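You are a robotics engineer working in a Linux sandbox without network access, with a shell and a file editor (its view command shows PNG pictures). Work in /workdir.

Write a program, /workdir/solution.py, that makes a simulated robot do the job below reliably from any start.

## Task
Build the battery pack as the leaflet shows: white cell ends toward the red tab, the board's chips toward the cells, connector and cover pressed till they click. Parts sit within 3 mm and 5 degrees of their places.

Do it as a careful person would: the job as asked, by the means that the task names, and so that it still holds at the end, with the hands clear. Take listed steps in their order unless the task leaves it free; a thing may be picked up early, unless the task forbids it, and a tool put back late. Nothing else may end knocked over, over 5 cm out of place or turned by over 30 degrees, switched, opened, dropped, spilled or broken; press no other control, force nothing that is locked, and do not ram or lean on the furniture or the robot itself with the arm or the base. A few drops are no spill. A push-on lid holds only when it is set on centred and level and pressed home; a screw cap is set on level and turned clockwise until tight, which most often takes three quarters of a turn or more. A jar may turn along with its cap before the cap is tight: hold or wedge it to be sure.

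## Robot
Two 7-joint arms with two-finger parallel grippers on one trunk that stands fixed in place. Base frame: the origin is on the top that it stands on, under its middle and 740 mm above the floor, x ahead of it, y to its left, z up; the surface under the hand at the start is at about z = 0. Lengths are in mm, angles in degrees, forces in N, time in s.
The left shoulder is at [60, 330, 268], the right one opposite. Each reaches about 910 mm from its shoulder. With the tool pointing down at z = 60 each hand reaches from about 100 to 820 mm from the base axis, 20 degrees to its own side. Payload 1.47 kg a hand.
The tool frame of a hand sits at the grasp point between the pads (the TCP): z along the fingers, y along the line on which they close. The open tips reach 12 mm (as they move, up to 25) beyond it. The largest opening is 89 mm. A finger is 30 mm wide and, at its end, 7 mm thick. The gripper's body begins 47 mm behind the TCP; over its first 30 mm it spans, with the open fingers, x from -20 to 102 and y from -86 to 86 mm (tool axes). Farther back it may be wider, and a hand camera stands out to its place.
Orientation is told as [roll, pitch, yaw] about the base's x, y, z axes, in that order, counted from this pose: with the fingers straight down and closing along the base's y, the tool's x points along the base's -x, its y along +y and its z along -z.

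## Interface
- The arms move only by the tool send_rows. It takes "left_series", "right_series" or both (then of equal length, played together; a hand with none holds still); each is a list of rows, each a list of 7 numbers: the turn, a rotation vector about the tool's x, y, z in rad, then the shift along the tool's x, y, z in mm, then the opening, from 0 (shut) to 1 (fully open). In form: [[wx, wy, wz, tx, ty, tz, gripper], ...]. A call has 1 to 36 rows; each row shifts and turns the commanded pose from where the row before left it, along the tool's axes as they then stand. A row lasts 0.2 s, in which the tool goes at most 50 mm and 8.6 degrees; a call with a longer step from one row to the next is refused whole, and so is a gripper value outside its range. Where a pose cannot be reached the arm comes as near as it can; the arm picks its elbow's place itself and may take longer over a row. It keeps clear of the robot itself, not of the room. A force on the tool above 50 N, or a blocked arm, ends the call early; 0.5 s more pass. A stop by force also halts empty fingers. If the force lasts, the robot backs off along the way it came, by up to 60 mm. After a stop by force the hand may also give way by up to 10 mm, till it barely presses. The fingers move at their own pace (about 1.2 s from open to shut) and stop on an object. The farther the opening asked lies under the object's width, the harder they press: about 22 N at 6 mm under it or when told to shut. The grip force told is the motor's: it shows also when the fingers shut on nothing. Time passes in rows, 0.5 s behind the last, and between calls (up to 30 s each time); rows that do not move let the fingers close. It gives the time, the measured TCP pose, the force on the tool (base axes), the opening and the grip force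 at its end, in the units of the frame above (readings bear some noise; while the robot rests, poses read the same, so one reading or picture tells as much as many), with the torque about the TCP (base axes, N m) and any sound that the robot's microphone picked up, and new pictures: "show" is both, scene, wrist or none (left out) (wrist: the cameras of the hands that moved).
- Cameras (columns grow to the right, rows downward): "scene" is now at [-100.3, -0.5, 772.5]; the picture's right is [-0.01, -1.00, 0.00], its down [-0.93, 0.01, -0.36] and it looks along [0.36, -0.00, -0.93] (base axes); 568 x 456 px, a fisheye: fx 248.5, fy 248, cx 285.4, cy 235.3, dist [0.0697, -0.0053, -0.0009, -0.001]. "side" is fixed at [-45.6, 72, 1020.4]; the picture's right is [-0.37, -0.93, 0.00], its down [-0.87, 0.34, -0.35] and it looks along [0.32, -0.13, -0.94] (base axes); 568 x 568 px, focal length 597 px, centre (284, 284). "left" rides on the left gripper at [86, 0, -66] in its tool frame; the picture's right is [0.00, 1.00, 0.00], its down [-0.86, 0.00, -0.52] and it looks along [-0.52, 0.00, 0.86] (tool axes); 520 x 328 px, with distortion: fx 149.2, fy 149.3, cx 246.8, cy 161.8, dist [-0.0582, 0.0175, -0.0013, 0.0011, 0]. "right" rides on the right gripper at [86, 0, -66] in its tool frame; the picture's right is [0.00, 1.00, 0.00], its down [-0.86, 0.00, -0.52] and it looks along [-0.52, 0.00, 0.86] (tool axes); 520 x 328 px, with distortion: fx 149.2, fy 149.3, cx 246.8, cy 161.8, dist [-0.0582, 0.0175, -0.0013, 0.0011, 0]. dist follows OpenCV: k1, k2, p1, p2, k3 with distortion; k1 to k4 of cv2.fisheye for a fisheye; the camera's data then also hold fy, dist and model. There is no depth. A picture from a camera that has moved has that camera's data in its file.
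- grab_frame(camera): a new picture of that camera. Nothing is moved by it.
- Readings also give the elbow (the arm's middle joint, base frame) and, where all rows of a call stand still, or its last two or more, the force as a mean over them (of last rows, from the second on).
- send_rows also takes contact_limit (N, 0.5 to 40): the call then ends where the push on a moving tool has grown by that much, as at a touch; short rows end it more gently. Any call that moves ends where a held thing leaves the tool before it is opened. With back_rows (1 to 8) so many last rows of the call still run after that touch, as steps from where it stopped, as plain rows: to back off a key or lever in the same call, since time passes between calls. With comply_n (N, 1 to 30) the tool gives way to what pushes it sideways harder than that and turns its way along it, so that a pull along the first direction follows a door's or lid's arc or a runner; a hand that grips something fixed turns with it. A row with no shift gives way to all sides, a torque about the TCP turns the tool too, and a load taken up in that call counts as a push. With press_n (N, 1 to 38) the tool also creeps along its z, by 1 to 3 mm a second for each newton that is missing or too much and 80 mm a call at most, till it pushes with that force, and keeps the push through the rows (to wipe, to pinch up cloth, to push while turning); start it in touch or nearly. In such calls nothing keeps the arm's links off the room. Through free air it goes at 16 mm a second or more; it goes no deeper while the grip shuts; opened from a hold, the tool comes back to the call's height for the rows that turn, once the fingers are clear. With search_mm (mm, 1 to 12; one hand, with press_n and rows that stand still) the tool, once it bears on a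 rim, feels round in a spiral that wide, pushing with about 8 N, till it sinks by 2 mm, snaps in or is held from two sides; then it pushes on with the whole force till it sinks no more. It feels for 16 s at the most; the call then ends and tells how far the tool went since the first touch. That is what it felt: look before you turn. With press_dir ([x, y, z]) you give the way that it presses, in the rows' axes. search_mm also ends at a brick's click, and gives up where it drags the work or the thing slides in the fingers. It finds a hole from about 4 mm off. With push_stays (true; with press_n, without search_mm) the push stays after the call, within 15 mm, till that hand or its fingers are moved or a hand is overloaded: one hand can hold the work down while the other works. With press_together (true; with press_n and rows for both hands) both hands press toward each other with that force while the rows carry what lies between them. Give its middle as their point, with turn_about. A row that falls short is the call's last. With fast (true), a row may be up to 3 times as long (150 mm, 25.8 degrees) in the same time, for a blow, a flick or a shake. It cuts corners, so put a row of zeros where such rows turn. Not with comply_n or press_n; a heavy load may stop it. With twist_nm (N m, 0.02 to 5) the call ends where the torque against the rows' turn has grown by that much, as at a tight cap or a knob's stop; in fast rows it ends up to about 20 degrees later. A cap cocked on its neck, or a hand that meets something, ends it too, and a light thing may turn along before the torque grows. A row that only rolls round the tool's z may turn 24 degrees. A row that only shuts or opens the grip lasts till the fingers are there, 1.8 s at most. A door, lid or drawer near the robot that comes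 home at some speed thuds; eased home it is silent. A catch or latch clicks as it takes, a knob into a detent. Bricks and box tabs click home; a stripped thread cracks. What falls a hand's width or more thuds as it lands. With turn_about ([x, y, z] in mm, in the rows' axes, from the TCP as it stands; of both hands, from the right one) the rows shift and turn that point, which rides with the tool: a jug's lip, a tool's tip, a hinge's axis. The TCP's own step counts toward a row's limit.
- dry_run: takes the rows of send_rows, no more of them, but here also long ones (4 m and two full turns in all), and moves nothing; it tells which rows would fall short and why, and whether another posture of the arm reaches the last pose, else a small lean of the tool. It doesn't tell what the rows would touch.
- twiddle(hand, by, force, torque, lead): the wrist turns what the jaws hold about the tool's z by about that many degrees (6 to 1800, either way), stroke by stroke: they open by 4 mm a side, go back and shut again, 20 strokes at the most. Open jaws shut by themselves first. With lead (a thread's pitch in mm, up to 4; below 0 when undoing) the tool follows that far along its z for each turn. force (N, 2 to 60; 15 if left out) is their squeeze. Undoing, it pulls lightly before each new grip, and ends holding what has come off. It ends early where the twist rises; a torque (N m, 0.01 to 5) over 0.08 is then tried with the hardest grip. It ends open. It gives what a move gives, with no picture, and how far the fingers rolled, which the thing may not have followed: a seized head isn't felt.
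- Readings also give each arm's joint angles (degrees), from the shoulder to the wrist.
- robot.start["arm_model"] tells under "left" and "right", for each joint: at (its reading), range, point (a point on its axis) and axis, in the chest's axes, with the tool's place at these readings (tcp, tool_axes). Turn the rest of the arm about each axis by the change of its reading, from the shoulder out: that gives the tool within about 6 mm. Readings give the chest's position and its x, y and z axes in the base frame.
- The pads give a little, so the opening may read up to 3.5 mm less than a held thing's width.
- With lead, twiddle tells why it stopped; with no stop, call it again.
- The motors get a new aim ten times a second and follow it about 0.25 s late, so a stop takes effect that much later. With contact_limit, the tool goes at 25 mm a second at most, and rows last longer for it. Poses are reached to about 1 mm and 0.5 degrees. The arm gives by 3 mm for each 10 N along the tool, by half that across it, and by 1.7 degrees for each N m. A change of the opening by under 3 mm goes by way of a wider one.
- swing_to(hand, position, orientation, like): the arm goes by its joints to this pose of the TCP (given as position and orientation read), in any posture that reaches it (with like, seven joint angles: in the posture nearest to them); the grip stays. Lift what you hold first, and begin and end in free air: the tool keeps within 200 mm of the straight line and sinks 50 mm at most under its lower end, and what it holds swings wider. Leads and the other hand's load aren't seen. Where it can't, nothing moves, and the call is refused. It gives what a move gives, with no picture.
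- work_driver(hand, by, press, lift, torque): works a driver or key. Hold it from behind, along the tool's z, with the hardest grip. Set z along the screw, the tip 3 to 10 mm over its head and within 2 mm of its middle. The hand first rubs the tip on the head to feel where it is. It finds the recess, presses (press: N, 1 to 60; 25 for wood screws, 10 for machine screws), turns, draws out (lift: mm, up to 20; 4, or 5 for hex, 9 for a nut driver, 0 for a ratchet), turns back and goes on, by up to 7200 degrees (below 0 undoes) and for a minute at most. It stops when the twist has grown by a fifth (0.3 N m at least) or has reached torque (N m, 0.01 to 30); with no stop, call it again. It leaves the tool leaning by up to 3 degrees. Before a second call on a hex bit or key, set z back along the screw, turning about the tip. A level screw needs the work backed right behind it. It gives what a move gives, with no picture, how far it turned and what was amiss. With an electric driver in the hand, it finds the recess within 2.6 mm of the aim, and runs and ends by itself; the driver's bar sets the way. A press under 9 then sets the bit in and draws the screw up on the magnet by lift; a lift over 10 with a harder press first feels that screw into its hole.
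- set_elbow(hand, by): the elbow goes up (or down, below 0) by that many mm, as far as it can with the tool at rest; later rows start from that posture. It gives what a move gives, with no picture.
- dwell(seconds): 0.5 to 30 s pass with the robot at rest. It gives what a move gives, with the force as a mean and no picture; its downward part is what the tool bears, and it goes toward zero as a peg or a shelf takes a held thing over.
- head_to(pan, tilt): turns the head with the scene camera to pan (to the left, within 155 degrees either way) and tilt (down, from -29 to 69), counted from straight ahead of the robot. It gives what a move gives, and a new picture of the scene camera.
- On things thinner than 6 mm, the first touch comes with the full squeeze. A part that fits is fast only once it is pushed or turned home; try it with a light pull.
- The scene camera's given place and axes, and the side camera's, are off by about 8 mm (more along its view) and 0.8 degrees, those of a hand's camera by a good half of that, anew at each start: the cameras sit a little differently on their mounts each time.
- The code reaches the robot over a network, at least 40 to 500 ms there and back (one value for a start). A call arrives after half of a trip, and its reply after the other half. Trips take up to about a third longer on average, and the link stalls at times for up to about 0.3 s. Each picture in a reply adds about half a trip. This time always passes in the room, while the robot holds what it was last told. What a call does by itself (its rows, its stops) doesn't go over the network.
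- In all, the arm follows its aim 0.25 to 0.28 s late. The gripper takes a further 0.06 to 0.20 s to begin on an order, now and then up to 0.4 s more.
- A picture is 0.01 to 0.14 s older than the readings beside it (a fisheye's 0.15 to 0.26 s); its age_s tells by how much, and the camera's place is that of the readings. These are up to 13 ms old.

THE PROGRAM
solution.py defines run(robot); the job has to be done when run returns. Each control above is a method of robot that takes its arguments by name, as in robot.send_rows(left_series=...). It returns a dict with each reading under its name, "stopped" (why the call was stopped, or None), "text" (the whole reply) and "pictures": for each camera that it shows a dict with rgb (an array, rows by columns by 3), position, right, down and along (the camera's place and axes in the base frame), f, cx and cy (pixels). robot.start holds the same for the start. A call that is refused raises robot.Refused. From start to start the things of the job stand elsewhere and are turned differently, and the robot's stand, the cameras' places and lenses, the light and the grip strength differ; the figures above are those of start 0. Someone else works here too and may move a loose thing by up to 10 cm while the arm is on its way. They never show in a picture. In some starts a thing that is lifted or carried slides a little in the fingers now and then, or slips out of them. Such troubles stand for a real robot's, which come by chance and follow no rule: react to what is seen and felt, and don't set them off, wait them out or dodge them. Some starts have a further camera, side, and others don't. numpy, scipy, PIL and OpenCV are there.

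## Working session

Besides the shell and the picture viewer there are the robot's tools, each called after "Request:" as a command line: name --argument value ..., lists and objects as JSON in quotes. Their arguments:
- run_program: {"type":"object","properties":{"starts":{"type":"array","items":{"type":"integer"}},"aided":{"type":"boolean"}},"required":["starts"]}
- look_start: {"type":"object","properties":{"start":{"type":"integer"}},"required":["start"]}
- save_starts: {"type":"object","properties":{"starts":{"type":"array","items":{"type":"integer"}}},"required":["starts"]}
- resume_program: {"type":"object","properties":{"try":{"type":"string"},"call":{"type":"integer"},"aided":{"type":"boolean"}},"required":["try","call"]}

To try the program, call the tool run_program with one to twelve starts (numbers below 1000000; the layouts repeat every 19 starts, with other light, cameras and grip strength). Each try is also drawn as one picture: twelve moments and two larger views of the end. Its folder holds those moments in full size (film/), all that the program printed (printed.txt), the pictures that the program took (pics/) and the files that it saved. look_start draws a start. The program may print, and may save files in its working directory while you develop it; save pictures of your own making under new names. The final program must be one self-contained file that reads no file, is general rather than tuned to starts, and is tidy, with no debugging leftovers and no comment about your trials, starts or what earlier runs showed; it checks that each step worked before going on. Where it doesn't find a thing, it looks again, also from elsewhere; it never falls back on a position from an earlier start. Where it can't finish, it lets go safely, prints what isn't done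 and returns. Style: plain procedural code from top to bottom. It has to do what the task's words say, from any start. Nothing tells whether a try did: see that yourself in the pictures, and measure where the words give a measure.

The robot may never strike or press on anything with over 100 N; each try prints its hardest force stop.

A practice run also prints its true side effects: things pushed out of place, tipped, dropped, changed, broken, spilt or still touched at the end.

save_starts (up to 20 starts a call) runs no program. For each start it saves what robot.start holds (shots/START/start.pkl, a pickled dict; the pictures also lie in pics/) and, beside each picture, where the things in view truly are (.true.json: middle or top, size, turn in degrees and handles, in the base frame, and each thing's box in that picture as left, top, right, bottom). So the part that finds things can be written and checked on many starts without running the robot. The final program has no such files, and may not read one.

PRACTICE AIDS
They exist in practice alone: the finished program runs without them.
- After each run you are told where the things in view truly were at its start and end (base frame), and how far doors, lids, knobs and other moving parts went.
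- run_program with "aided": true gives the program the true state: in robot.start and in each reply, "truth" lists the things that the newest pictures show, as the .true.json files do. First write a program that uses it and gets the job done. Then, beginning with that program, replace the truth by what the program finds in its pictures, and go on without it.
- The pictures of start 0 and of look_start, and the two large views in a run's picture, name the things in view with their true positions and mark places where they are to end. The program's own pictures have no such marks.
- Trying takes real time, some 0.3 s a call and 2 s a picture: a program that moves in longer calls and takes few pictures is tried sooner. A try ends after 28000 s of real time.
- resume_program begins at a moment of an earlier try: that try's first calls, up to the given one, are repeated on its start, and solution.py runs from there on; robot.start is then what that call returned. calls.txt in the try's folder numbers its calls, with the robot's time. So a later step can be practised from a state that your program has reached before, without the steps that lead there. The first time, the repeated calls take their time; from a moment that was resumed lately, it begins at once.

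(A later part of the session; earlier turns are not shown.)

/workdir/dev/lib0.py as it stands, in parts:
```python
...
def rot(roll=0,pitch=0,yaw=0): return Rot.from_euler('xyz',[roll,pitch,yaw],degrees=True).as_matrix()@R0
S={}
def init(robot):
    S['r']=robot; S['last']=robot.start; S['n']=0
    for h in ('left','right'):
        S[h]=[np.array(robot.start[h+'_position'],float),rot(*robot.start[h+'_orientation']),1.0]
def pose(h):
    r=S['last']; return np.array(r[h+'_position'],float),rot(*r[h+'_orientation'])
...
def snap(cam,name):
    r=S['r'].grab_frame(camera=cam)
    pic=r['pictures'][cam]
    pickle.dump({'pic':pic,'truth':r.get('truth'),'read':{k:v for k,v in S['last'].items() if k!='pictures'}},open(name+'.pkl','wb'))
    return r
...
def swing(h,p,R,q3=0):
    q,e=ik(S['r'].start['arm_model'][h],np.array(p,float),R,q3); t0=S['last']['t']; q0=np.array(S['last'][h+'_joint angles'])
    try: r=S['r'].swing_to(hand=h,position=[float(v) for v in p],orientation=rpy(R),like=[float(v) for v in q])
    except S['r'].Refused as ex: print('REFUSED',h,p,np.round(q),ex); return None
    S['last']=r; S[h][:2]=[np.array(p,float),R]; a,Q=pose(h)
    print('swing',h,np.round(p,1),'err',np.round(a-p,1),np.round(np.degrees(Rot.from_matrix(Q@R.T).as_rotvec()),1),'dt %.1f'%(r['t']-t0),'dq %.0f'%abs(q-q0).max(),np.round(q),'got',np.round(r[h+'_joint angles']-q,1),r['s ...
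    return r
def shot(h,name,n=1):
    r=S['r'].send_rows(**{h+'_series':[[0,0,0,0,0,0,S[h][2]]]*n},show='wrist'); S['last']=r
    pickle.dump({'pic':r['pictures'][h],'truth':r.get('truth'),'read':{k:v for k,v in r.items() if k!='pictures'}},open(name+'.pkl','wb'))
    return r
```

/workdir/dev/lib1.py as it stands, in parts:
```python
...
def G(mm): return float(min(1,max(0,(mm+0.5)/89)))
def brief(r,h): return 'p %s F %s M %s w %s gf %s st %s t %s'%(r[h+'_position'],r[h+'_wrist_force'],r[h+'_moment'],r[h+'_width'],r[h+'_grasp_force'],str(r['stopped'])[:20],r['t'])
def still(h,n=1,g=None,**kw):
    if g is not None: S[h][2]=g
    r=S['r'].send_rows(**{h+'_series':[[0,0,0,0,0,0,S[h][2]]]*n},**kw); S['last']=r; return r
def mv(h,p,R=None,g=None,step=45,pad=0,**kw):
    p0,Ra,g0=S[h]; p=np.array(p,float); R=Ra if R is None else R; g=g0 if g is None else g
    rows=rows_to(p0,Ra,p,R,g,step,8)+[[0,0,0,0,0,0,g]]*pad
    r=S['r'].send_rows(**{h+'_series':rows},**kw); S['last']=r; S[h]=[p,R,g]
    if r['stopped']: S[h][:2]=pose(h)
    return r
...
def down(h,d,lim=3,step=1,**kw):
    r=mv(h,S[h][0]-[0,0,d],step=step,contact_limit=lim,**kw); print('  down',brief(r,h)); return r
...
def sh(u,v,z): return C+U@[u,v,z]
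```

```bash
cd /workdir; cut -c1-420 runs/009_start28/printed.txt | grep -v '^swing'
```

```text
     battery shell [335.0, 34.0, 6.0] -90.0 0 [0.0, 12.0]
     ribbed cell holder [370.0, 302.0, 4.0] -90.0 0 [0.0, 8.0]
  down p [287.8, -169.7, 37.0] F [-0.1, 0.3, -0.3] M [-0.03, 0.0, 0.03] w 16.2 gf 0.0 st None t 12.0
grip p [287.8, -169.6, 36.9] F [0.0, 1.4, -0.3] M [0.0, -0.02, -0.01] w 3.0 gf 25.1 st None t 13.4
p [288.8, -169.8, 71.1] F [0.1, 0.8, -0.7] M [-0.04, 0.04, 0.0] w 3.0 gf 24.6 st None t 15.3
plate 0 1.5 0 down
   start [-109.9   -2.1   47. ]
  down p [323.2, 151.8, 36.4] F [-0.9, -1.6, 4.1] M [-0.01, 0.03, 0.0] w 3.0 gf 25.1 st None t 24.5
   local [-109.5   -2.    36.4]
     plate [324.0, 152.0, 13.0] -90.0 0 [4.0, 22.0] rel [  0.7   0.1 -23.3] local [-109.7   -1.2   13. ]
     battery shell [336.0, 33.0, 6.0] -90.0 0 [0.0, 12.0]
plate 0 -1.5 0 press
   start [-112.    -1.5   47.1]
  down p [323.5, 155.0, 44.4] F [-0.5, 0.2, -0.2] M [0.0, 0.01, 0.0] w 3.0 gf 24.9 st stopped in row 6 (ri t 29.3
  press p [323.8, 155.4, 41.3] F [-1.1, -1.7, 6.7] M [-0.05, -0.02, -0.03] w 3.0 gf 25.0 st None t 32.3 
   local [-113.1   -1.5   41.3]
     plate [325.0, 155.0, 18.0] -90.0 0 [9.0, 27.0] rel [  1.1  -0.5 -23.3] local [-112.8   -0.2   18. ]
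     battery shell [336.0, 34.0, 6.0] -91.0 0 [0.0, 12.0]
plate 0 0 1.5 down
   start [-110.3   -1.2   43.5]
  down p [324.2, 153.2, 36.6] F [-1.3, -0.7, 1.7] M [-0.02, 0.03, -0.02] w 3.0 gf 24.5 st stopped in row 13 (r t 38.2
   local [-110.9   -1.    36.6]
     plate [325.0, 153.0, 13.0] -90.0 0 [4.0, 22.0] rel [  0.8  -0.2 -23.6] local [-110.8   -0.2   13. ]
     battery shell [336.0, 34.0, 6.0] -91.0 0 [0.0, 12.0]
plate 0 0 -1.5 press
   start [-111.    -3.9   47.3]
  down p [321.6, 152.8, 44.3] F [-0.3, 0.0, 0.1] M [0.01, 0.02, 0.0] w 3.0 gf 25.2 st stopped in row 5 (ri t 42.6
  press p [321.7, 153.8, 36.3] F [-1.2, -4.4, 10.0] M [-0.08, 0.02, -0.01] w 3.0 gf 25.5 st None t 45.6 
   local [-111.5   -3.5   36.3]
     plate [323.0, 154.0, 13.0] -90.0 0 [4.0, 22.0] rel [  1.2   0.  -23.4] local [-111.7   -2.2   13. ]
     battery shell [336.0, 34.0, 6.0] -90.0 0 [0.0, 12.0]
     plate [323.0, 154.0, 12.0] -90.0 0 [3.0, 21.0] rel [  1.5   1.5 -54.8] local [-111.7   -2.2   12. ]
  down p [300.5, -206.7, 36.1] F [0.2, 0.4, 0.2] M [-0.01, -0.02, 0.0] w 16.2 gf 0.1 st None t 56.5
grip p [300.5, -206.7, 36.0] F [0.6, -0.8, 0.1] M [-0.01, -0.02, 0.03] w 2.7 gf 24.9 st None t 57.6
p [300.2, -207.2, 70.1] F [0.3, 0.1, -0.1] M [0.0, -0.01, -0.02] w 2.7 gf 25.4 st None t 59.6
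plate 1 2.5 0 search
   start [-34.5  -1.3  47. ]
  down p [323.2, 76.6, 44.0] F [-0.3, 0.3, 1.1] M [-0.01, -0.02, -0.01] w 2.7 gf 24.9 st stopped in row 6 (ri t 65.5
  search p [319.4, 78.5, 36.5] F [0.5, -0.3, 2.4] M [0.04, 0.0, -0.03] w 2.7 gf 25.1 st stopped in row 2 (ri t 71.5 stopped in row 2 (right hand): it sank and bears again, or is held from two sides; the commanded pose is now the measured one
   local [-36.2  -5.4  36.5]
     plate [319.0, 78.0, 14.0] -90.0 0 [5.0, 23.0] rel [ -0.4  -0.5 -22.6] local [-35.7  -5.8  14. ]
     battery shell [333.0, 33.0, 6.0] -90.0 0 [0.0, 12.0]
plate 1 0 2.5 search
   start [-37.5   0.9  46.3]
  down p [325.5, 80.0, 43.8] F [-0.2, -0.5, 0.5] M [-0.02, -0.04, -0.04] w 2.7 gf 24.9 st stopped in row 6 (ri t 76.1
  search p [326.1, 81.4, 42.4] F [-2.4, -1.2, 9.5] M [-0.01, -0.06, 0.01] w 2.7 gf 25.2 st None t 93.3 
   local [-39.2   1.3  42.4]
     plate [326.0, 82.0, 20.0] -92.0 2 [10.0, 30.0] rel [ -0.4   0.6 -22.4] local [-39.8   1.2  20. ]
     battery shell [334.0, 34.0, 6.0] -90.0 0 [0.0, 12.0]
plate 1 0 -2.5 search
   start [-34.2  -3.9  42.3]
  down p [321.1, 76.9, 41.2] F [0.1, -0.1, -0.6] M [0.0, 0.04, 0.01] w 2.7 gf 25.5 st stopped in row 3 (ri t 97.4
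  search p [325.6, 73.4, 36.2] F [4.0, 3.3, 6.2] M [0.09, -0.06, 0.01] w 2.7 gf 25.0 st None t 114.6 
   local [-31.2   0.9  36.2]
     plate [325.0, 73.0, 14.0] -89.0 2 [4.0, 24.0] rel [ -0.3  -0.3 -22.2] local [-30.8   0.3  14. ]
     battery shell [338.0, 28.0, 6.0] -90.0 0 [0.0, 12.0]
     plate [325.0, 73.0, 12.0] -90.0 0 [3.0, 21.0] rel [  3.5   3.7 -54.8] local [-30.8   0.3  12. ]
  down p [311.6, -245.3, 36.3] F [0.7, -0.6, 1.1] M [-0.01, -0.01, 0.01] w 15.9 gf 0.1 st None t 126.0
grip p [311.6, -245.3, 36.3] F [0.4, -0.1, -0.8] M [-0.02, 0.01, 0.01] w 2.8 gf 24.7 st None t 127.4
p [311.6, -244.2, 71.4] F [0.3, -0.3, -1.6] M [-0.03, 0.0, -0.01] w 2.8 gf 25.0 st None t 129.3
plate 2 -3.5 2 search
   start [34.6 -0.  47.8]
  down p [324.9, 7.9, 44.2] F [-0.3, -0.2, 0.1] M [0.0, -0.01, 0.04] w 2.8 gf 24.6 st stopped in row 6 (ri t 136.3
  search p [326.2, 9.3, 44.0] F [-1.9, 0.6, 7.1] M [0.11, 0.03, -0.01] w 2.8 gf 25.1 st None t 153.4 
   local [32.9  1.9 44. ]
     plate [327.0, 10.0, 21.0] -90.0 0 [12.0, 30.0] rel [  0.6   0.7 -23. ] local [32.2  2.7 21. ]
     battery shell [336.0, 31.0, 6.0] -90.0 0 [0.0, 12.0]
plate 2 2.5 0 press
   start [39.7 -3.2 43.4]
  down p [321.4, 2.4, 42.9] F [0.1, -0.1, 0.4] M [-0.02, -0.02, -0.02] w 2.8 gf 24.7 st stopped in row 3 (ri t 158.0
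  press p [320.9, 2.5, 36.1] F [-2.9, -4.3, 9.6] M [-0.1, 0.03, 0.03] w 2.8 gf 24.9 st None t 160.9 
   local [39.8 -3.4 36.1]
     plate [321.0, 2.0, 13.0] -90.0 1 [4.0, 22.0] rel [  0.1  -0.6 -23.1] local [40.3 -3.3 13. ]
     battery shell [335.0, 31.0, 6.0] -90.0 0 [0.0, 12.0]
plate 2 0 2.5 press
   start [37.2  0.9 44.3]
  down p [324.8, 4.6, 44.3] F [0.3, 0.7, 1.4] M [-0.01, 0.01, 0.03] w 2.8 gf 24.5 st stopped in row 3 (ri t 164.9
  press p [325.8, 5.7, 44.1] F [-1.2, -1.6, 9.6] M [-0.04, 0.05, -0.01] w 2.8 gf 25.0 st None t 167.9 
   local [36.5  1.5 44.1]
     plate [326.0, 6.0, 21.0] -90.0 0 [12.0, 30.0] rel [  0.1   0.2 -23.1] local [36.2  1.7 21. ]
     battery shell [337.0, 31.0, 6.0] -90.0 0 [0.0, 12.0]
plate 2 0 0 search
   start [37.9 -3.1 43.2]
  down p [320.8, 4.2, 43.2] F [0.7, 0.1, 1.7] M [-0.01, 0.03, -0.03] w 2.8 gf 24.6 st stopped in row 2 (ri t 171.5
  search p [320.6, -3.2, 36.2] F [3.6, 1.6, 8.5] M [0.03, -0.07, 0.04] w 2.8 gf 24.9 st None t 188.7 
   local [45.5 -3.7 36.2]
     plate [321.0, -3.0, 13.0] -91.0 0 [4.0, 22.0] rel [  0.5   0.2 -23.2] local [45.3 -3.3 13. ]
     battery shell [334.0, 25.0, 6.0] -90.0 0 [0.0, 12.0]
     plate [321.0, -3.0, 12.0] -90.0 0 [3.0, 21.0] rel [  2.9   1.8 -54.9] local [45.3 -3.3 12. ]
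  down p [323.0, -283.4, 36.7] F [-0.7, -0.4, -0.7] M [0.04, 0.0, 0.0] w 16.0 gf 0.1 st None t 200.5
grip p [323.0, -283.4, 36.6] F [0.3, 0.3, -0.3] M [0.01, 0.0, 0.01] w 2.6 gf 25.3 st None t 201.9
p [322.7, -283.3, 70.3] F [0.3, 0.1, 0.4] M [0.01, -0.03, 0.02] w 2.6 gf 24.5 st None t 203.8
plate 3 -2 -2 search
   start [108.9  -3.7  46.8]
  down p [319.8, -66.9, 44.6] F [-0.1, -0.8, -0.3] M [0.01, -0.03, 0.03] w 2.6 gf 24.7 st stopped in row 5 (ri t 211.2
  search p [319.7, -65.2, 44.4] F [0.7, -2.1, 9.9] M [-0.05, 0.0, 0.0] w 2.6 gf 25.3 st None t 228.5 
   local [107.5  -4.2  44.4]
     plate [321.0, -65.0, 21.0] -90.0 0 [12.0, 30.0] rel [  1.2   0.1 -23.4] local [107.3  -2.9  21. ]
     battery shell [332.0, 28.0, 6.0] -90.0 0 [0.0, 12.0]
plate 3 2 0 search
   start [111.9  -3.4  44.6]
  down p [320.3, -70.1, 44.7] F [-0.1, 0.5, 0.7] M [-0.01, -0.03, 0.02] w 2.6 gf 25.2 st stopped in row 2 (ri t 232.2
  search p [311.9, -70.7, 36.7] F [-0.1, -0.8, 1.9] M [0.02, -0.02, -0.01] w 2.6 gf 24.5 st stopped in row 2 (ri t 242.5 stopped in row 2 (right hand): it sank and bears again, or is held from two sides; the commanded pose is now the measured one
   local [113.  -11.9  36.7]
     plate [312.0, -71.0, 14.0] -91.0 1 [5.0, 23.0] rel [  0.1  -0.3 -22.7] local [113.3 -11.8  14. ]
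     battery shell [328.0, 31.0, 6.0] -91.0 0 [0.0, 12.0]
     plate [312.0, -71.0, 12.0] -91.0 0 [3.0, 21.0] rel [ -0.7  -0.2 -58.9] local [113.3 -11.8  12. ]
  down p [368.5, -208.3, 36.1] F [-0.1, 0.7, 0.7] M [0.0, 0.01, -0.03] w 16.0 gf 0.1 st None t 254.3
grip p [368.2, -207.4, 36.0] F [-0.5, 0.2, -0.3] M [-0.01, 0.02, 0.0] w 1.7 gf 24.4 st None t 255.7
board 0 1.5 search
   start [-0.2 23.3 46.9]
  down p [346.9, 41.9, 41.5] F [0.1, -0.3, 0.2] M [0.02, -0.01, 0.03] w 1.7 gf 24.8 st None t 265.2
  search p [352.4, 45.8, 36.5] F [-2.7, 3.1, 6.1] M [0.17, 0.09, 0.04] w 1.7 gf 24.2 st None t 282.4 
   local [-3.7 27.8 36.5]
     board [352.0, 45.0, 14.0] -93.0 4 [1.0, 27.0] rel [ -0.5  -0.7 -22.5] local [-2.9 27.4 14. ]
     battery shell [333.0, 32.0, 6.0] -95.0 0 [0.0, 12.0]
board 2 -1.5 search
   start [ 6.3 21.7 43.8]
  down p [344.9, 36.9, 37.5] F [0.1, 0.3, -0.5] M [0.02, -0.03, 0.01] w 1.7 gf 24.5 st None t 287.1
  search p [343.1, 35.0, 36.1] F [3.1, -4.6, 9.7] M [-0.04, -0.06, 0.0] w 1.7 gf 24.3 st None t 304.3 
   local [ 7.1 18.6 36.1]
     board [343.0, 35.0, 14.0] -91.0 3 [2.0, 25.0] rel [  0.   -0.1 -22.1] local [ 7.1 18.5 14. ]
     battery shell [327.0, 40.0, 6.0] -91.0 0 [0.0, 12.0]
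board 0 1 down
   start [-0.6 18.5 42.1]
  down p [343.4, 43.3, 37.1] F [-0.4, -0.5, 0.1] M [0.0, -0.03, 0.03] w 1.7 gf 23.9 st stopped in row 11 (r t 310.0
   local [-1.2 18.9 37.1]
     board [343.0, 43.0, 15.0] -90.0 4 [2.0, 28.0] rel [ -0.5  -0.4 -22.2] local [-0.9 18.5 15. ]
     battery shell [322.0, 40.0, 6.0] -90.0 0 [0.0, 12.0]
board -1.5 0 press
   start [-1.3 20.6 46.8]
  down p [345.8, 42.5, 41.6] F [-0.2, -0.2, 0.9] M [-0.03, -0.01, 0.0] w 1.7 gf 24.1 st None t 314.7
  press p [346.9, 44.8, 35.8] F [-2.7, -2.4, 11.8] M [-0.3, 0.08, -0.03] w 1.7 gf 25.0 st None t 317.7 
   local [-2.7 22.3 35.8]
     board [347.0, 45.0, 14.0] -90.0 5 [0.0, 28.0] rel [  0.    0.1 -21.8] local [-2.9 22.4 14. ]
     battery shell [322.0, 40.0, 6.0] -90.0 0 [0.0, 12.0]
board 0 0 search
   start [ 2.2 20.3 41.2]
  down p [344.7, 39.7, 36.4] F [-0.1, -0.1, 0.5] M [-0.02, -0.01, 0.01] w 1.7 gf 24.0 st stopped in row 6 (ri t 322.6
  search p [344.4, 35.8, 36.4] F [5.3, -0.9, 9.5] M [-0.25, -0.14, 0.05] w 1.7 gf 24.6 st None t 339.8 
   local [ 6.3 19.9 36.4]
     board [344.0, 36.0, 14.0] -89.0 5 [0.0, 29.0] rel [  0.2  -0.1 -22.4] local [ 6.1 19.5 14. ]
     battery shell [323.0, 40.0, 6.0] -90.0 0 [0.0, 12.0]
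     battery shell [323.0, 40.0, 6.0] -90.0 0 [0.0, 12.0]
     contact plate [311.0, 159.0, 12.0] -91.0 0 [3.0, 21.0]
     contact plate [310.0, 86.0, 12.0] -91.0 0 [3.0, 21.0]
     contact plate [309.0, 12.0, 12.0] -90.0 0 [3.0, 21.0]
     contact plate [309.0, -62.0, 12.0] -91.0 0 [3.0, 21.0]
     protection board [343.0, 37.0, 10.0] -101.0 63 [0.0, 21.0]
     slotted plate holder [330.0, -219.0, 5.0] -73.0 0 [0.0, 10.0]
```

```bash
cd /workdir/dev; cat >> lib1.py <<'E'
def extra(r):
    t=r['text'].split('\n'); i=[k for k,l in enumerate(t) if l.startswith('head pan')][0]
    return ' | '.join(l for l in t[i+1:] if not l.startswith(('truth','stopped in')))[:300]+str([ (k,r[k]) for k in r if not k.startswith(('left','right','chest','head','text','truth','pictures','stopped')) and k!='t'])
def near(r,name,p):
    o=min((o for o in r['truth'] if name in o['name']),key=lambda o:np.linalg.norm(o['centre']-p)); print('    ',name,o['centre'],o['yaw'],o['tilt'],o['foot_top_z'],'rel',np.round(o['centre']-p,1),'local',np.round(U.T@(o['centre']-C),1)); return o
def reshell(r):
    global C
    o=[o for o in r['truth'] if 'shell' in o['name']][0]; C=np.array([*o['centre'][:2],0])-U@[8.5,11.2,0]; print('     shell',o['centre'],o['yaw'])
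E
cat > ex5.py <<'E'
def run(robot):
    init(robot); h='left'; reshell(robot.start)
    swing('right',[330,-300,250],rot(0,0,-160))
    p=[526,278]; yaw=-71; z=27
    for k,(du,dv) in enumerate([(0,0),(1,0),(-1,0),(2,0),(-2,0),(3,0),(0,2),(0,-2),(0,4),(0,-4)]):
        R=rot(0,0,yaw-90)
        if k==0: swing(h,[*p,70],R)
        mv(h,[*p,52],R,G(76),pad=2); mv(h,[*p,z],step=8)
        r=still(h,1,0); print('grip',brief(r,h)); mv(h,[*p,56],step=15); R=rot(0,0,SY-90)
        if k==0: swing(h,sh(0,-12,70),R)
        mv(h,sh(du,-12+dv,52),R); r=down(h,52-(z+5 if k else z+13.5),6,2); print('   local',np.round(U.T@(pose(h)[0]-C),1),'offs',du,dv)
        r=still(h,2,G(74)); print(extra(r))
        mv(h,S[h][0]+[0,0,30],step=20); r=shot(h,f'C{k}e'); reshell(r); o=near(r,'battery cell',pose(h)[0]); p=o['centre'][:2]; yaw=o['yaw']; z=33.5
    # positioning noise
    for k in range(5):
        mv(h,sh(60,-2,70),step=20); e=[]
        for z in (60,56,52): mv(h,sh(60,-2,z),step=2,pad=1); e.append(np.round(pose(h)[0]-sh(60,-2,z),1))
        print('noise',*e)
    swing('left',[330,450,300],rot(0,0,150))
    h='right'
    R=rot(0,0,159); p=[479,-363]
    swing(h,[*p,70],R); mv(h,[*p,50],g=G(26),pad=3); down(h,50-33,4,4)
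    r=still(h,1,0); print('grip',brief(r,h))
    mv(h,S[h][0]+[0,0,40],step=20)
    R=rot(0,0,SY); swing(h,sh(60,39.5,70),R)
    for du,dv in ((0,0),(0,1),(0,-1),(0,2),(0,-2)):
        mv(h,[*S[h][0][:2],44]); mv(h,sh(60+du,39.5+dv,44),pad=1)
        r=down(h,12,6,1); print('   local',np.round(U.T@(pose(h)[0]-C),1),'offs',du,dv,extra(r))
        if pose(h)[0][2]<38.5: break
    r=shot(h,'Kc'); near(r,'conn',pose(h)[0]); reshell(r)
    for lim in (10,15,20,30):
        r=still(h,6,press_n=lim); print(lim,brief(r,h),extra(r)); S[h][:2]=pose(h)
        if 'click' in r['text']: break
    r=shot(h,'Kd'); near(r,'conn',pose(h)[0]); reshell(r)
    still(h,1,G(18)); mv(h,S[h][0]+[0,0,40],step=10); r=shot(h,'Ke'); near(r,'conn',pose(h)[0]); reshell(r)
    p=[457,29]; R=rot(0,0,-86)
    swing(h,[*p,80],R); mv(h,[*p,55],g=G(72),pad=3); shot(h,'Va'); down(h,55-28,4,4)
    r=still(h,1,0); print('grip',brief(r,h)); shot(h,'Vb')
    mv(h,S[h][0]+[0,0,45],step=15); r=shot(h,'Vc',3); print(brief(r,h)); near(r,'cover',pose(h)[0])
    R=rot(0,0,SY); mv(h,sh(0,0,73),R,step=25); mv(h,sh(0,0,55),step=6,pad=1); r=shot(h,'Vd'); near(r,'cover',pose(h)[0])
    r=down(h,28,6,1); print('   local',np.round(U.T@(pose(h)[0]-C),1),extra(r)); r=shot(h,'Ve'); near(r,'cover',pose(h)[0]); reshell(r)
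    for lim in (10,15,20,30,38):
        r=still(h,6,press_n=lim); print(lim,brief(r,h),extra(r)); S[h][:2]=pose(h)
        if 'click' in r['text']: break
    r=shot(h,'Vf'); near(r,'cover',pose(h)[0]); reshell(r)
    still(h,1,G(70)); mv(h,S[h][0]+[0,0,70],step=10); r=shot(h,'Vg'); near(r,'cover',pose(h)[0]); reshell(r)
E
cat lib0.py lib1.py ex5.py > ../solution.py
```

```text
(no output)
```

Request:
run_program --starts '[28]' --aided true

```text
start 28: the program ran to its end; ended at 214 s after 154 calls; force stops 0; side effects: none; picture: runs/010_start28/film.png
truly, at the start (base frame, mm): battery shell middle [335.0, 34.0, 6.0], turned -90.0 degrees; battery cell middle [378.0, 210.0, 13.0], turned -112.0 degrees; battery cell middle [227.0, 151.0, 9.0], turned -74.0 degrees; battery cell middle [310.0, 471.0, 9.0], turned -59.0 degrees; battery cell middle [176.0, 251.0, 9.0], turned -147.0 degrees; battery cell middle [258.0, 378.0, 9.0], turned 101.0 degrees; battery cell middle [526.0, 278.0, 9.0], turned -71.0 degrees; contact plate middle [289.0, -169.0, 13.0], turned -73.0 degrees; contact plate middle [300.0, -207.0, 13.0], turned -73.0 degrees; contact plate middle [312.0, -245.0, 13.0], turned -73.0 degrees; contact plate middle [323.0, -283.0, 13.0], turned -73.0 degrees; protection board middle [368.0, -207.0, 13.0], turned -73.0 degrees; connector block middle [479.0, -363.0, 8.0], turned 159.0 degrees; battery cover middle [457.0, 29.0, 10.0], turned -86.0 degrees; ribbed cell holder middle [370.0, 302.0, 4.0], turned -90.0 degrees; leaflet middle [619.0, -9.0, 133.0], turned -90.0 degrees
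truly, at the end (base frame, mm): battery shell middle [333.0, 34.0, 6.0], turned -91.0 degrees; battery cell middle [378.0, 210.0, 13.0], turned -112.0 degrees; battery cell middle [227.0, 151.0, 9.0], turned -74.0 degrees; battery cell middle [310.0, 471.0, 9.0], turned -59.0 degrees; battery cell middle [176.0, 251.0, 9.0], turned -147.0 degrees; battery cell middle [258.0, 378.0, 9.0], turned 101.0 degrees; battery cell middle [308.0, 43.0, 12.0], turned -91.0 degrees; contact plate middle [289.0, -169.0, 13.0], turned -73.0 degrees; contact plate middle [300.0, -207.0, 13.0], turned -73.0 degrees; contact plate middle [312.0, -245.0, 13.0], turned -73.0 degrees; contact plate middle [323.0, -283.0, 13.0], turned -73.0 degrees; protection board middle [368.0, -207.0, 13.0], turned -73.0 degrees; connector block middle [360.0, -17.0, 12.0], turned -90.0 degrees; battery cover middle [322.0, 43.0, 16.0], turned -91.0 degrees; slotted plate holder middle [330.0, -219.0, 5.0], turned -73.0 degrees; ribbed cell holder middle [370.0, 302.0, 4.0], turned -90.0 degrees
[ -0.4  -0.7 -25.9] local [60.3 38.5 11. ]
     shell [335.0, 36.0, 6.0] -90.0
10 p [362.7, -15.0, 36.9] F [-3.3, -2.4, 10.0] M [-0.14, 0.01, 0.03] w 10.1 gf 27.8 st None t 169.3 []
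15 p [363.1, -14.9, 36.8] F [-3.3, -4.9, 15.6] M [-0.2, 0.07, 0.02] w 10.1 gf 28.0 st None t 171.0 []
20 p [363.4, -14.5, 36.8] F [-4.7, -5.9, 19.0] M [-0.24, 0.11, 0.01] w 10.1 gf 28.0 st None t 172.8 []
30 p [364.1, -13.1, 34.2] F [-6.8, -6.1, 27.4] M [-0.14, 0.18, 0.08] w 10.1 gf 28.5 st None t 174.6 []
     conn [364.0, -14.0, 11.0] -90.0 0 [3.0, 19.0] rel [ -0.3  -1.1 -23.2] local [58.3 40.5 11. ]
     shell [336.0, 37.0, 6.0] -90.0
     conn [360.0, -17.0, 12.0] -90.0 0 [4.0, 20.0] rel [ -2.   -1.6 -50. ] local [62.3 35.5 12. ]
     shell [332.0, 34.0, 6.0] -90.0
swing right [457  29  80] err [ 0.8  0.  -0.4] [-0.   0.1 -0.1] dt 1.2 dq 23 [ 42.  23.   0. 112.   0.  45. -52.] got [-2.5  0.3  2.6 -0.4 -1.4  0.2  1. ] None
  down p [456.5, 28.6, 27.8] F [0.3, 0.6, 0.1] M [0.01, -0.02, -0.01] w 72.3 gf 0.0 st None t 184.5
grip p [456.8, 28.4, 27.9] F [0.5, -0.2, 1.0] M [0.18, 0.01, 0.04] w 56.3 gf 27.5 st None t 186.4
p [457.1, 29.8, 72.7] F [0.3, -0.3, -0.7] M [-0.01, -0.01, -0.01] w 56.3 gf 26.9 st None t 189.6
     cover [457.0, 30.0, 54.0] -86.0 0 [45.0, 64.0] rel [ -0.1   0.2 -18.7] local [ 11.7 136.2  54. ]
     cover [320.0, 43.0, 37.0] -90.0 0 [27.0, 46.0] rel [ -0.3   0.2 -18. ] local [-0.4 -0.9 37. ]
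  down p [320.8, 42.4, 33.8] F [-0.3, 0.2, 0.6] M [-0.08, -0.04, -0.01] w 56.3 gf 27.2 st stopped in row 24 (r t 198.9
   local [ 0.2 -0.1 33.8] heard: snap[('heard', 'snap')]
     cover [321.0, 43.0, 16.0] -90.0 0 [6.0, 25.0] rel [  0.2   0.6 -17.8] local [-0.4  0.1 16. ]
     shell [332.0, 34.0, 6.0] -90.0
10 p [320.9, 42.5, 33.8] F [-3.0, -3.4, 9.3] M [-0.16, 0.05, -0.05] w 56.3 gf 27.2 st None t 201.5 []
15 p [321.1, 42.7, 33.7] F [-4.0, -5.2, 13.4] M [-0.18, 0.08, -0.04] w 56.3 gf 27.1 st None t 203.2 []
20 p [321.4, 42.8, 33.7] F [-3.1, -6.4, 17.7] M [-0.2, 0.18, 0.03] w 56.3 gf 27.6 st None t 205.0 []
30 p [321.7, 45.9, 24.5] F [-3.8, -3.9, 21.5] M [-0.05, 0.16, -0.02] w 56.3 gf 26.6 st None t 206.8 []
38 p [321.9, 46.4, 22.0] F [-8.6, -9.4, 36.7] M [-0.4, 0.37, -0.08] w 56.3 gf 27.4 st None t 208.6 []
     cover [322.0, 44.0, 15.0] -91.0 0 [6.0, 25.0] rel [ 0.1 -2.4 -7. ] local [-1.4  1.1 15. ]
     shell [333.0, 35.0, 6.0] -91.0
     cover [322.0, 43.0, 16.0] -91.0 0 [6.0, 25.0] rel [  1.4   0.6 -57.9] local [ 0.6  0.1 16. ]
     shell [333.0, 34.0, 6.0] -91.0
```

```bash
cd /workdir; cut -c1-300 runs/010_start28/printed.txt | grep -v '^swing'
```

```text
     shell [335.0, 34.0, 6.0] -90.0
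grip p [525.5, 277.8, 27.4] F [-0.1, 0.5, -0.3] M [0.0, 0.0, -0.01] w 64.7 gf 27.6 st None t 12.0
  down p [311.8, 41.9, 41.0] F [-0.1, 0.0, 0.4] M [-0.02, -0.04, 0.03] w 64.7 gf 27.2 st None t 18.6
   local [  0.7 -12.   41. ] offs 0 0
[]
     shell [335.0, 34.0, 6.0] -90.0
     battery cell [311.0, 42.0, 12.0] -91.0 15 [1.0, 23.0] rel [ -1.    0.  -59.4] local [  0.7 -12.8  12. ]
grip p [311.0, 42.0, 33.9] F [0.5, -0.4, 0.9] M [0.01, 0.0, -0.01] w 65.2 gf 27.3 st None t 26.7
  down p [311.9, 41.8, 39.0] F [-0.5, 0.2, -0.4] M [-0.03, 0.02, 0.0] w 65.2 gf 27.0 st None t 30.4
   local [  0.8 -11.9  39. ] offs 1 0
[]
     shell [335.0, 34.0, 6.0] -90.0
     battery cell [311.0, 42.0, 12.0] -90.0 23 [0.0, 24.0] rel [ -1.    0.9 -56.7] local [  0.7 -12.8  12. ]
grip p [310.8, 41.7, 33.7] F [-0.7, 0.3, 0.5] M [0.03, 0.01, 0.0] w 65.4 gf 27.3 st None t 38.3
  down p [312.4, 42.5, 38.7] F [-0.8, 0.0, 0.5] M [0.02, -0.02, -0.03] w 65.4 gf 27.6 st None t 42.0
   local [  0.1 -11.5  38.7] offs -1 0
[]
     shell [335.0, 34.0, 6.0] -90.0
     battery cell [312.0, 42.0, 12.0] -90.0 23 [0.0, 24.0] rel [  0.2  -1.5 -57.3] local [  0.6 -11.8  12. ]
grip p [312.5, 42.1, 35.0] F [0.4, -0.3, 1.3] M [-0.01, 0.04, 0.01] w 65.4 gf 27.5 st None t 49.9
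  down p [312.2, 39.6, 40.9] F [-0.3, -0.7, 2.8] M [-0.07, 0.02, -0.02] w 65.4 gf 27.2 st None t 53.6
   local [  3.  -11.6  40.9] offs 2 0
[]
     shell [335.0, 34.0, 6.0] -90.0
     battery cell [311.0, 39.0, 15.0] -90.0 23 [0.0, 30.0] rel [ -1.1  -0.7 -52.8] local [  3.7 -12.8  15. ]
grip p [311.9, 37.2, 34.5] F [0.0, 0.2, 0.1] M [0.0, -0.02, -0.01] w 65.2 gf 27.3 st None t 61.3
  down p [312.0, 44.4, 38.1] F [0.9, 0.2, -0.8] M [-0.01, -0.01, 0.01] w 65.1 gf 27.5 st None t 65.0
   local [ -1.8 -11.9  38.1] offs -2 0
[]
     shell [335.0, 34.0, 6.0] -90.0
     battery cell [311.0, 43.0, 12.0] -90.0 22 [0.0, 24.0] rel [ -1.2  -0.9 -57.2] local [ -0.3 -12.9  12. ]
grip p [311.9, 42.4, 34.6] F [-1.3, -0.1, -0.3] M [0.03, -0.02, -0.01] w 65.2 gf 27.5 st None t 72.7
  down p [312.2, 38.9, 40.7] F [0.0, 0.4, 1.8] M [-0.02, 0.01, 0.04] w 65.2 gf 26.9 st stopped in row 7 (le t 76.7
   local [  3.7 -11.6  40.7] offs 3 0
[]
     shell [335.0, 34.0, 6.0] -90.0
     battery cell [311.0, 39.0, 15.0] -89.0 23 [0.0, 30.0] rel [ -0.6  -0.4 -54.7] local [  3.7 -12.8  15. ]
grip p [310.3, 39.6, 33.3] F [0.6, 0.2, -1.0] M [0.01, -0.03, 0.03] w 65.7 gf 27.1 st None t 84.6
  down p [313.1, 43.0, 39.0] F [-0.8, 0.0, 3.3] M [0.07, 0.03, 0.05] w 65.7 gf 27.7 st None t 88.3
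   local [ -0.4 -10.8  39. ] offs 0 2
[]
     shell [335.0, 34.0, 6.0] -90.0
     battery cell [311.0, 43.0, 12.0] -90.0 40 [0.0, 25.0] rel [ -1.7  -0.7 -56.7] local [ -0.3 -12.9  12. ]
grip p [310.6, 43.5, 33.3] F [0.6, -0.1, 1.0] M [0.01, -0.01, -0.01] w 65.2 gf 27.4 st None t 96.2
  down p [309.9, 42.3, 38.9] F [0.0, 0.2, 1.0] M [-0.08, 0.01, 0.0] w 65.2 gf 27.5 st None t 100.0
   local [  0.4 -14.   38.9] offs 0 -2
[]
     shell [335.0, 35.0, 6.0] -90.0
     battery cell [311.0, 44.0, 12.0] -90.0 33 [0.0, 25.0] rel [  1.9   0.8 -57.1] local [ -0.3 -12.9  12. ]
grip p [311.5, 44.7, 33.9] F [-0.6, -0.9, 0.1] M [0.02, 0.01, -0.03] w 65.4 gf 27.3 st None t 107.4
  down p [315.2, 43.8, 39.5] F [-1.6, 0.0, 0.9] M [0.06, 0.01, 0.05] w 65.4 gf 27.3 st None t 111.1
   local [-0.2 -8.7 39.5] offs 0 4
[]
     shell [335.0, 36.0, 6.0] -90.0
     battery cell [310.0, 44.0, 12.0] -90.0 37 [0.0, 25.0] rel [ -5.2  -0.4 -56. ] local [  0.7 -13.8  12. ]
grip p [309.3, 44.3, 32.6] F [0.5, 0.0, 0.3] M [-0.05, -0.01, -0.01] w 64.7 gf 27.5 st None t 118.9
  down p [308.3, 45.0, 38.7] F [0.5, -0.1, 0.2] M [0.04, 0.02, -0.01] w 64.7 gf 27.0 st None t 122.6
   local [ -0.3 -15.6  38.7] offs 0 -4
[]
     shell [335.0, 36.0, 6.0] -90.0
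     battery cell [311.0, 44.0, 12.0] -90.0 29 [0.0, 24.0] rel [  4.   -0.8 -55.5] local [  0.7 -12.8  12. ]
noise [-0.4  0.5  0.7] [-0.5  0.7 -0.1] [-0.1 -0.7  0.3]
noise [-1.5  0.2 -0.3] [-0.6  0.7  0.1] [-0.5  0.5 -0.1]
noise [-1.1  0.5 -0.5] [0.  0.9 0.2] [-0.2  0.9  0. ]
noise [ 0.1  0.  -0.2] [0.1 0.2 0.3] [-0.2  0.2  0.5]
noise [-0.1  0.5  0.5] [-0.2  0.5 -0.3] [-0.4  1.   0.6]
  down p [479.2, -363.0, 33.1] F [-0.3, 0.7, 0.1] M [-0.02, -0.02, -0.03] w 27.2 gf 0.2 st None t 158.1
grip p [480.1, -362.8, 34.1] F [0.2, 0.1, 0.3] M [0.03, 0.04, 0.0] w 10.1 gf 27.5 st None t 159.5
  down p [362.4, -15.3, 36.9] F [-0.3, -0.2, 1.5] M [-0.03, -0.05, 0.02] w 10.1 gf 28.1 st stopped in row 9 (ri t 166.7
   local [59.6 38.9 36.9] offs 0 0 heard: snap[('heard', 'snap')]
     conn [362.0, -16.0, 11.0] -90.0 1 [3.0, 19.0] rel [ -0.4  -0.7 -25.9] local [60.3 38.5 11. ]
     shell [335.0, 36.0, 6.0] -90.0
10 p [362.7, -15.0, 36.9] F [-3.3, -2.4, 10.0] M [-0.14, 0.01, 0.03] w 10.1 gf 27.8 st None t 169.3 []
15 p [363.1, -14.9, 36.8] F [-3.3, -4.9, 15.6] M [-0.2, 0.07, 0.02] w 10.1 gf 28.0 st None t 171.0 []
20 p [363.4, -14.5, 36.8] F [-4.7, -5.9, 19.0] M [-0.24, 0.11, 0.01] w 10.1 gf 28.0 st None t 172.8 []
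30 p [364.1, -13.1, 34.2] F [-6.8, -6.1, 27.4] M [-0.14, 0.18, 0.08] w 10.1 gf 28.5 st None t 174.6 []
     conn [364.0, -14.0, 11.0] -90.0 0 [3.0, 19.0] rel [ -0.3  -1.1 -23.2] local [58.3 40.5 11. ]
     shell [336.0, 37.0, 6.0] -90.0
     conn [360.0, -17.0, 12.0] -90.0 0 [4.0, 20.0] rel [ -2.   -1.6 -50. ] local [62.3 35.5 12. ]
     shell [332.0, 34.0, 6.0] -90.0
  down p [456.5, 28.6, 27.8] F [0.3, 0.6, 0.1] M [0.01, -0.02, -0.01] w 72.3 gf 0.0 st None t 184.5
grip p [456.8, 28.4, 27.9] F [0.5, -0.2, 1.0] M [0.18, 0.01, 0.04] w 56.3 gf 27.5 st None t 186.4
p [457.1, 29.8, 72.7] F [0.3, -0.3, -0.7] M [-0.01, -0.01, -0.01] w 56.3 gf 26.9 st None t 189.6
     cover [457.0, 30.0, 54.0] -86.0 0 [45.0, 64.0] rel [ -0.1   0.2 -18.7] local [ 11.7 136.2  54. ]
     cover [320.0, 43.0, 37.0] -90.0 0 [27.0, 46.0] rel [ -0.3   0.2 -18. ] local [-0.4 -0.9 37. ]
  down p [320.8, 42.4, 33.8] F [-0.3, 0.2, 0.6] M [-0.08, -0.04, -0.01] w 56.3 gf 27.2 st stopped in row 24 (r t 198.9
   local [ 0.2 -0.1 33.8] heard: snap[('heard', 'snap')]
     cover [321.0, 43.0, 16.0] -90.0 0 [6.0, 25.0] rel [  0.2   0.6 -17.8] local [-0.4  0.1 16. ]
     shell [332.0, 34.0, 6.0] -90.0
10 p [320.9, 42.5, 33.8] F [-3.0, -3.4, 9.3] M [-0.16, 0.05, -0.05] w 56.3 gf 27.2 st None t 201.5 []
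15 p [321.1, 42.7, 33.7] F [-4.0, -5.2, 13.4] M [-0.18, 0.08, -0.04] w 56.3 gf 27.1 st None t 203.2 []
20 p [321.4, 42.8, 33.7] F [-3.1, -6.4, 17.7] M [-0.2, 0.18, 0.03] w 56.3 gf 27.6 st None t 205.0 []
30 p [321.7, 45.9, 24.5] F [-3.8, -3.9, 21.5] M [-0.05, 0.16, -0.02] w 56.3 gf 26.6 st None t 206.8 []
38 p [321.9, 46.4, 22.0] F [-8.6, -9.4, 36.7] M [-0.4, 0.37, -0.08] w 56.3 gf 27.4 st None t 208.6 []
     cover [322.0, 44.0, 15.0] -91.0 0 [6.0, 25.0] rel [ 0.1 -2.4 -7. ] local [-1.4  1.1 15. ]
     shell [333.0, 35.0, 6.0] -91.0
     cover [322.0, 43.0, 16.0] -91.0 0 [6.0, 25.0] rel [  1.4   0.6 -57.9] local [ 0.6  0.1 16. ]
     shell [333.0, 34.0, 6.0] -91.0
```

```bash
cd /workdir/dev; cat > ex6.py <<'E'
def find(r,name,p):
    return min((o for o in r['truth'] if name in o['name']),key=lambda o:np.linalg.norm(np.array(o['centre'][:2])-p[:2]))
def carry(h,name,p,yaw,op,z,uv,pyaw,zc,zend,rel,k):
    R=rot(0,0,yaw); p=np.array(p,float)
    swing(h,[*p,80],R); r=still(h,1,G(op)); r=shot(h,f'{k}a'); o=find(r,name,p)
    if np.linalg.norm(o['centre'][:2]-p)>3: print('MOVED',name,p,o['centre'],o['yaw']); return
    mv(h,[*p,z+16],step=20); mv(h,[*p,z],step=6)
    r=still(h,1,0); print(k,'grip',brief(r,h))
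    r=mv(h,[*p,z+12],step=6); r=mv(h,[*p,90],step=25); print('  lift',brief(r,h),extra(r))
    R=rot(0,0,SY+pyaw); r=swing(h,sh(*uv,90),R); print('  swung',brief(r,h),extra(r))
    mv(h,sh(*uv,zc),step=20); r=shot(h,f'{k}c'); print('  hover',brief(r,h),extra(r))
    if r[h+'_width']<1:
        print('LOST',k); still(h,1,G(30)); mv(h,sh(*uv,90)); snap('scene',f'{k}s'); return
    near(r,name,pose(h)[0]); reshell(r)
    mv(h,sh(*uv,zc-3),pad=1); r=down(h,zc-3-zend,10,1.5); print('   local',np.round(U.T@(pose(h)[0]-C),1),extra(r))
    still(h,1,G(rel)); mv(h,S[h][0]+[0,0,45],step=15); r=shot(h,f'{k}e'); reshell(r); near(r,name,pose(h)[0])
def run(robot):
    init(robot); h='right'; reshell(robot.start)
    swing('left',[330,450,300],rot(0,0,150))
    swing('right',[300,-200,200],rot(0,0,-163))
    P=[[288.3,-168.9],[300,-207.1],[311.7,-245.4],[323.4,-283.6]]
    for k,(p,u) in enumerate(zip(P,(-111,-37,37,111))): carry(h,'contact plate',p,-163,16,36,(u,-2),-90,52,35,8,f'P{k}')
    carry(h,'board',[368,-207.3],-73,16,36,(0,21.6),0,52,35,8,'B')
    swing('right',[330,-300,250],rot(0,0,-160))
    for k,(p,yaw,uv) in enumerate((([526,277.5],-71,(-74,-12.5)),([227,151],-74,(-74,8)),([310,470.5],-59,(0,-12.5)),([378,210],-112,(0,8)))):
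        carry('left','battery cell',p,yaw-90,80,27,uv,-90,58,42,72,f'C{k}')
    swing('left',[330,450,300],rot(0,0,150))
    carry(h,'conn',[479,-363],159,26,33,(60,39),0,50,34,14,'K')
    carry(h,'cover',[457,29],-86,72,28,(0,0),0,58,31,70,'V')
E
cat lib0.py lib1.py ex6.py > ../solution.py
```

```text
(no output)
```

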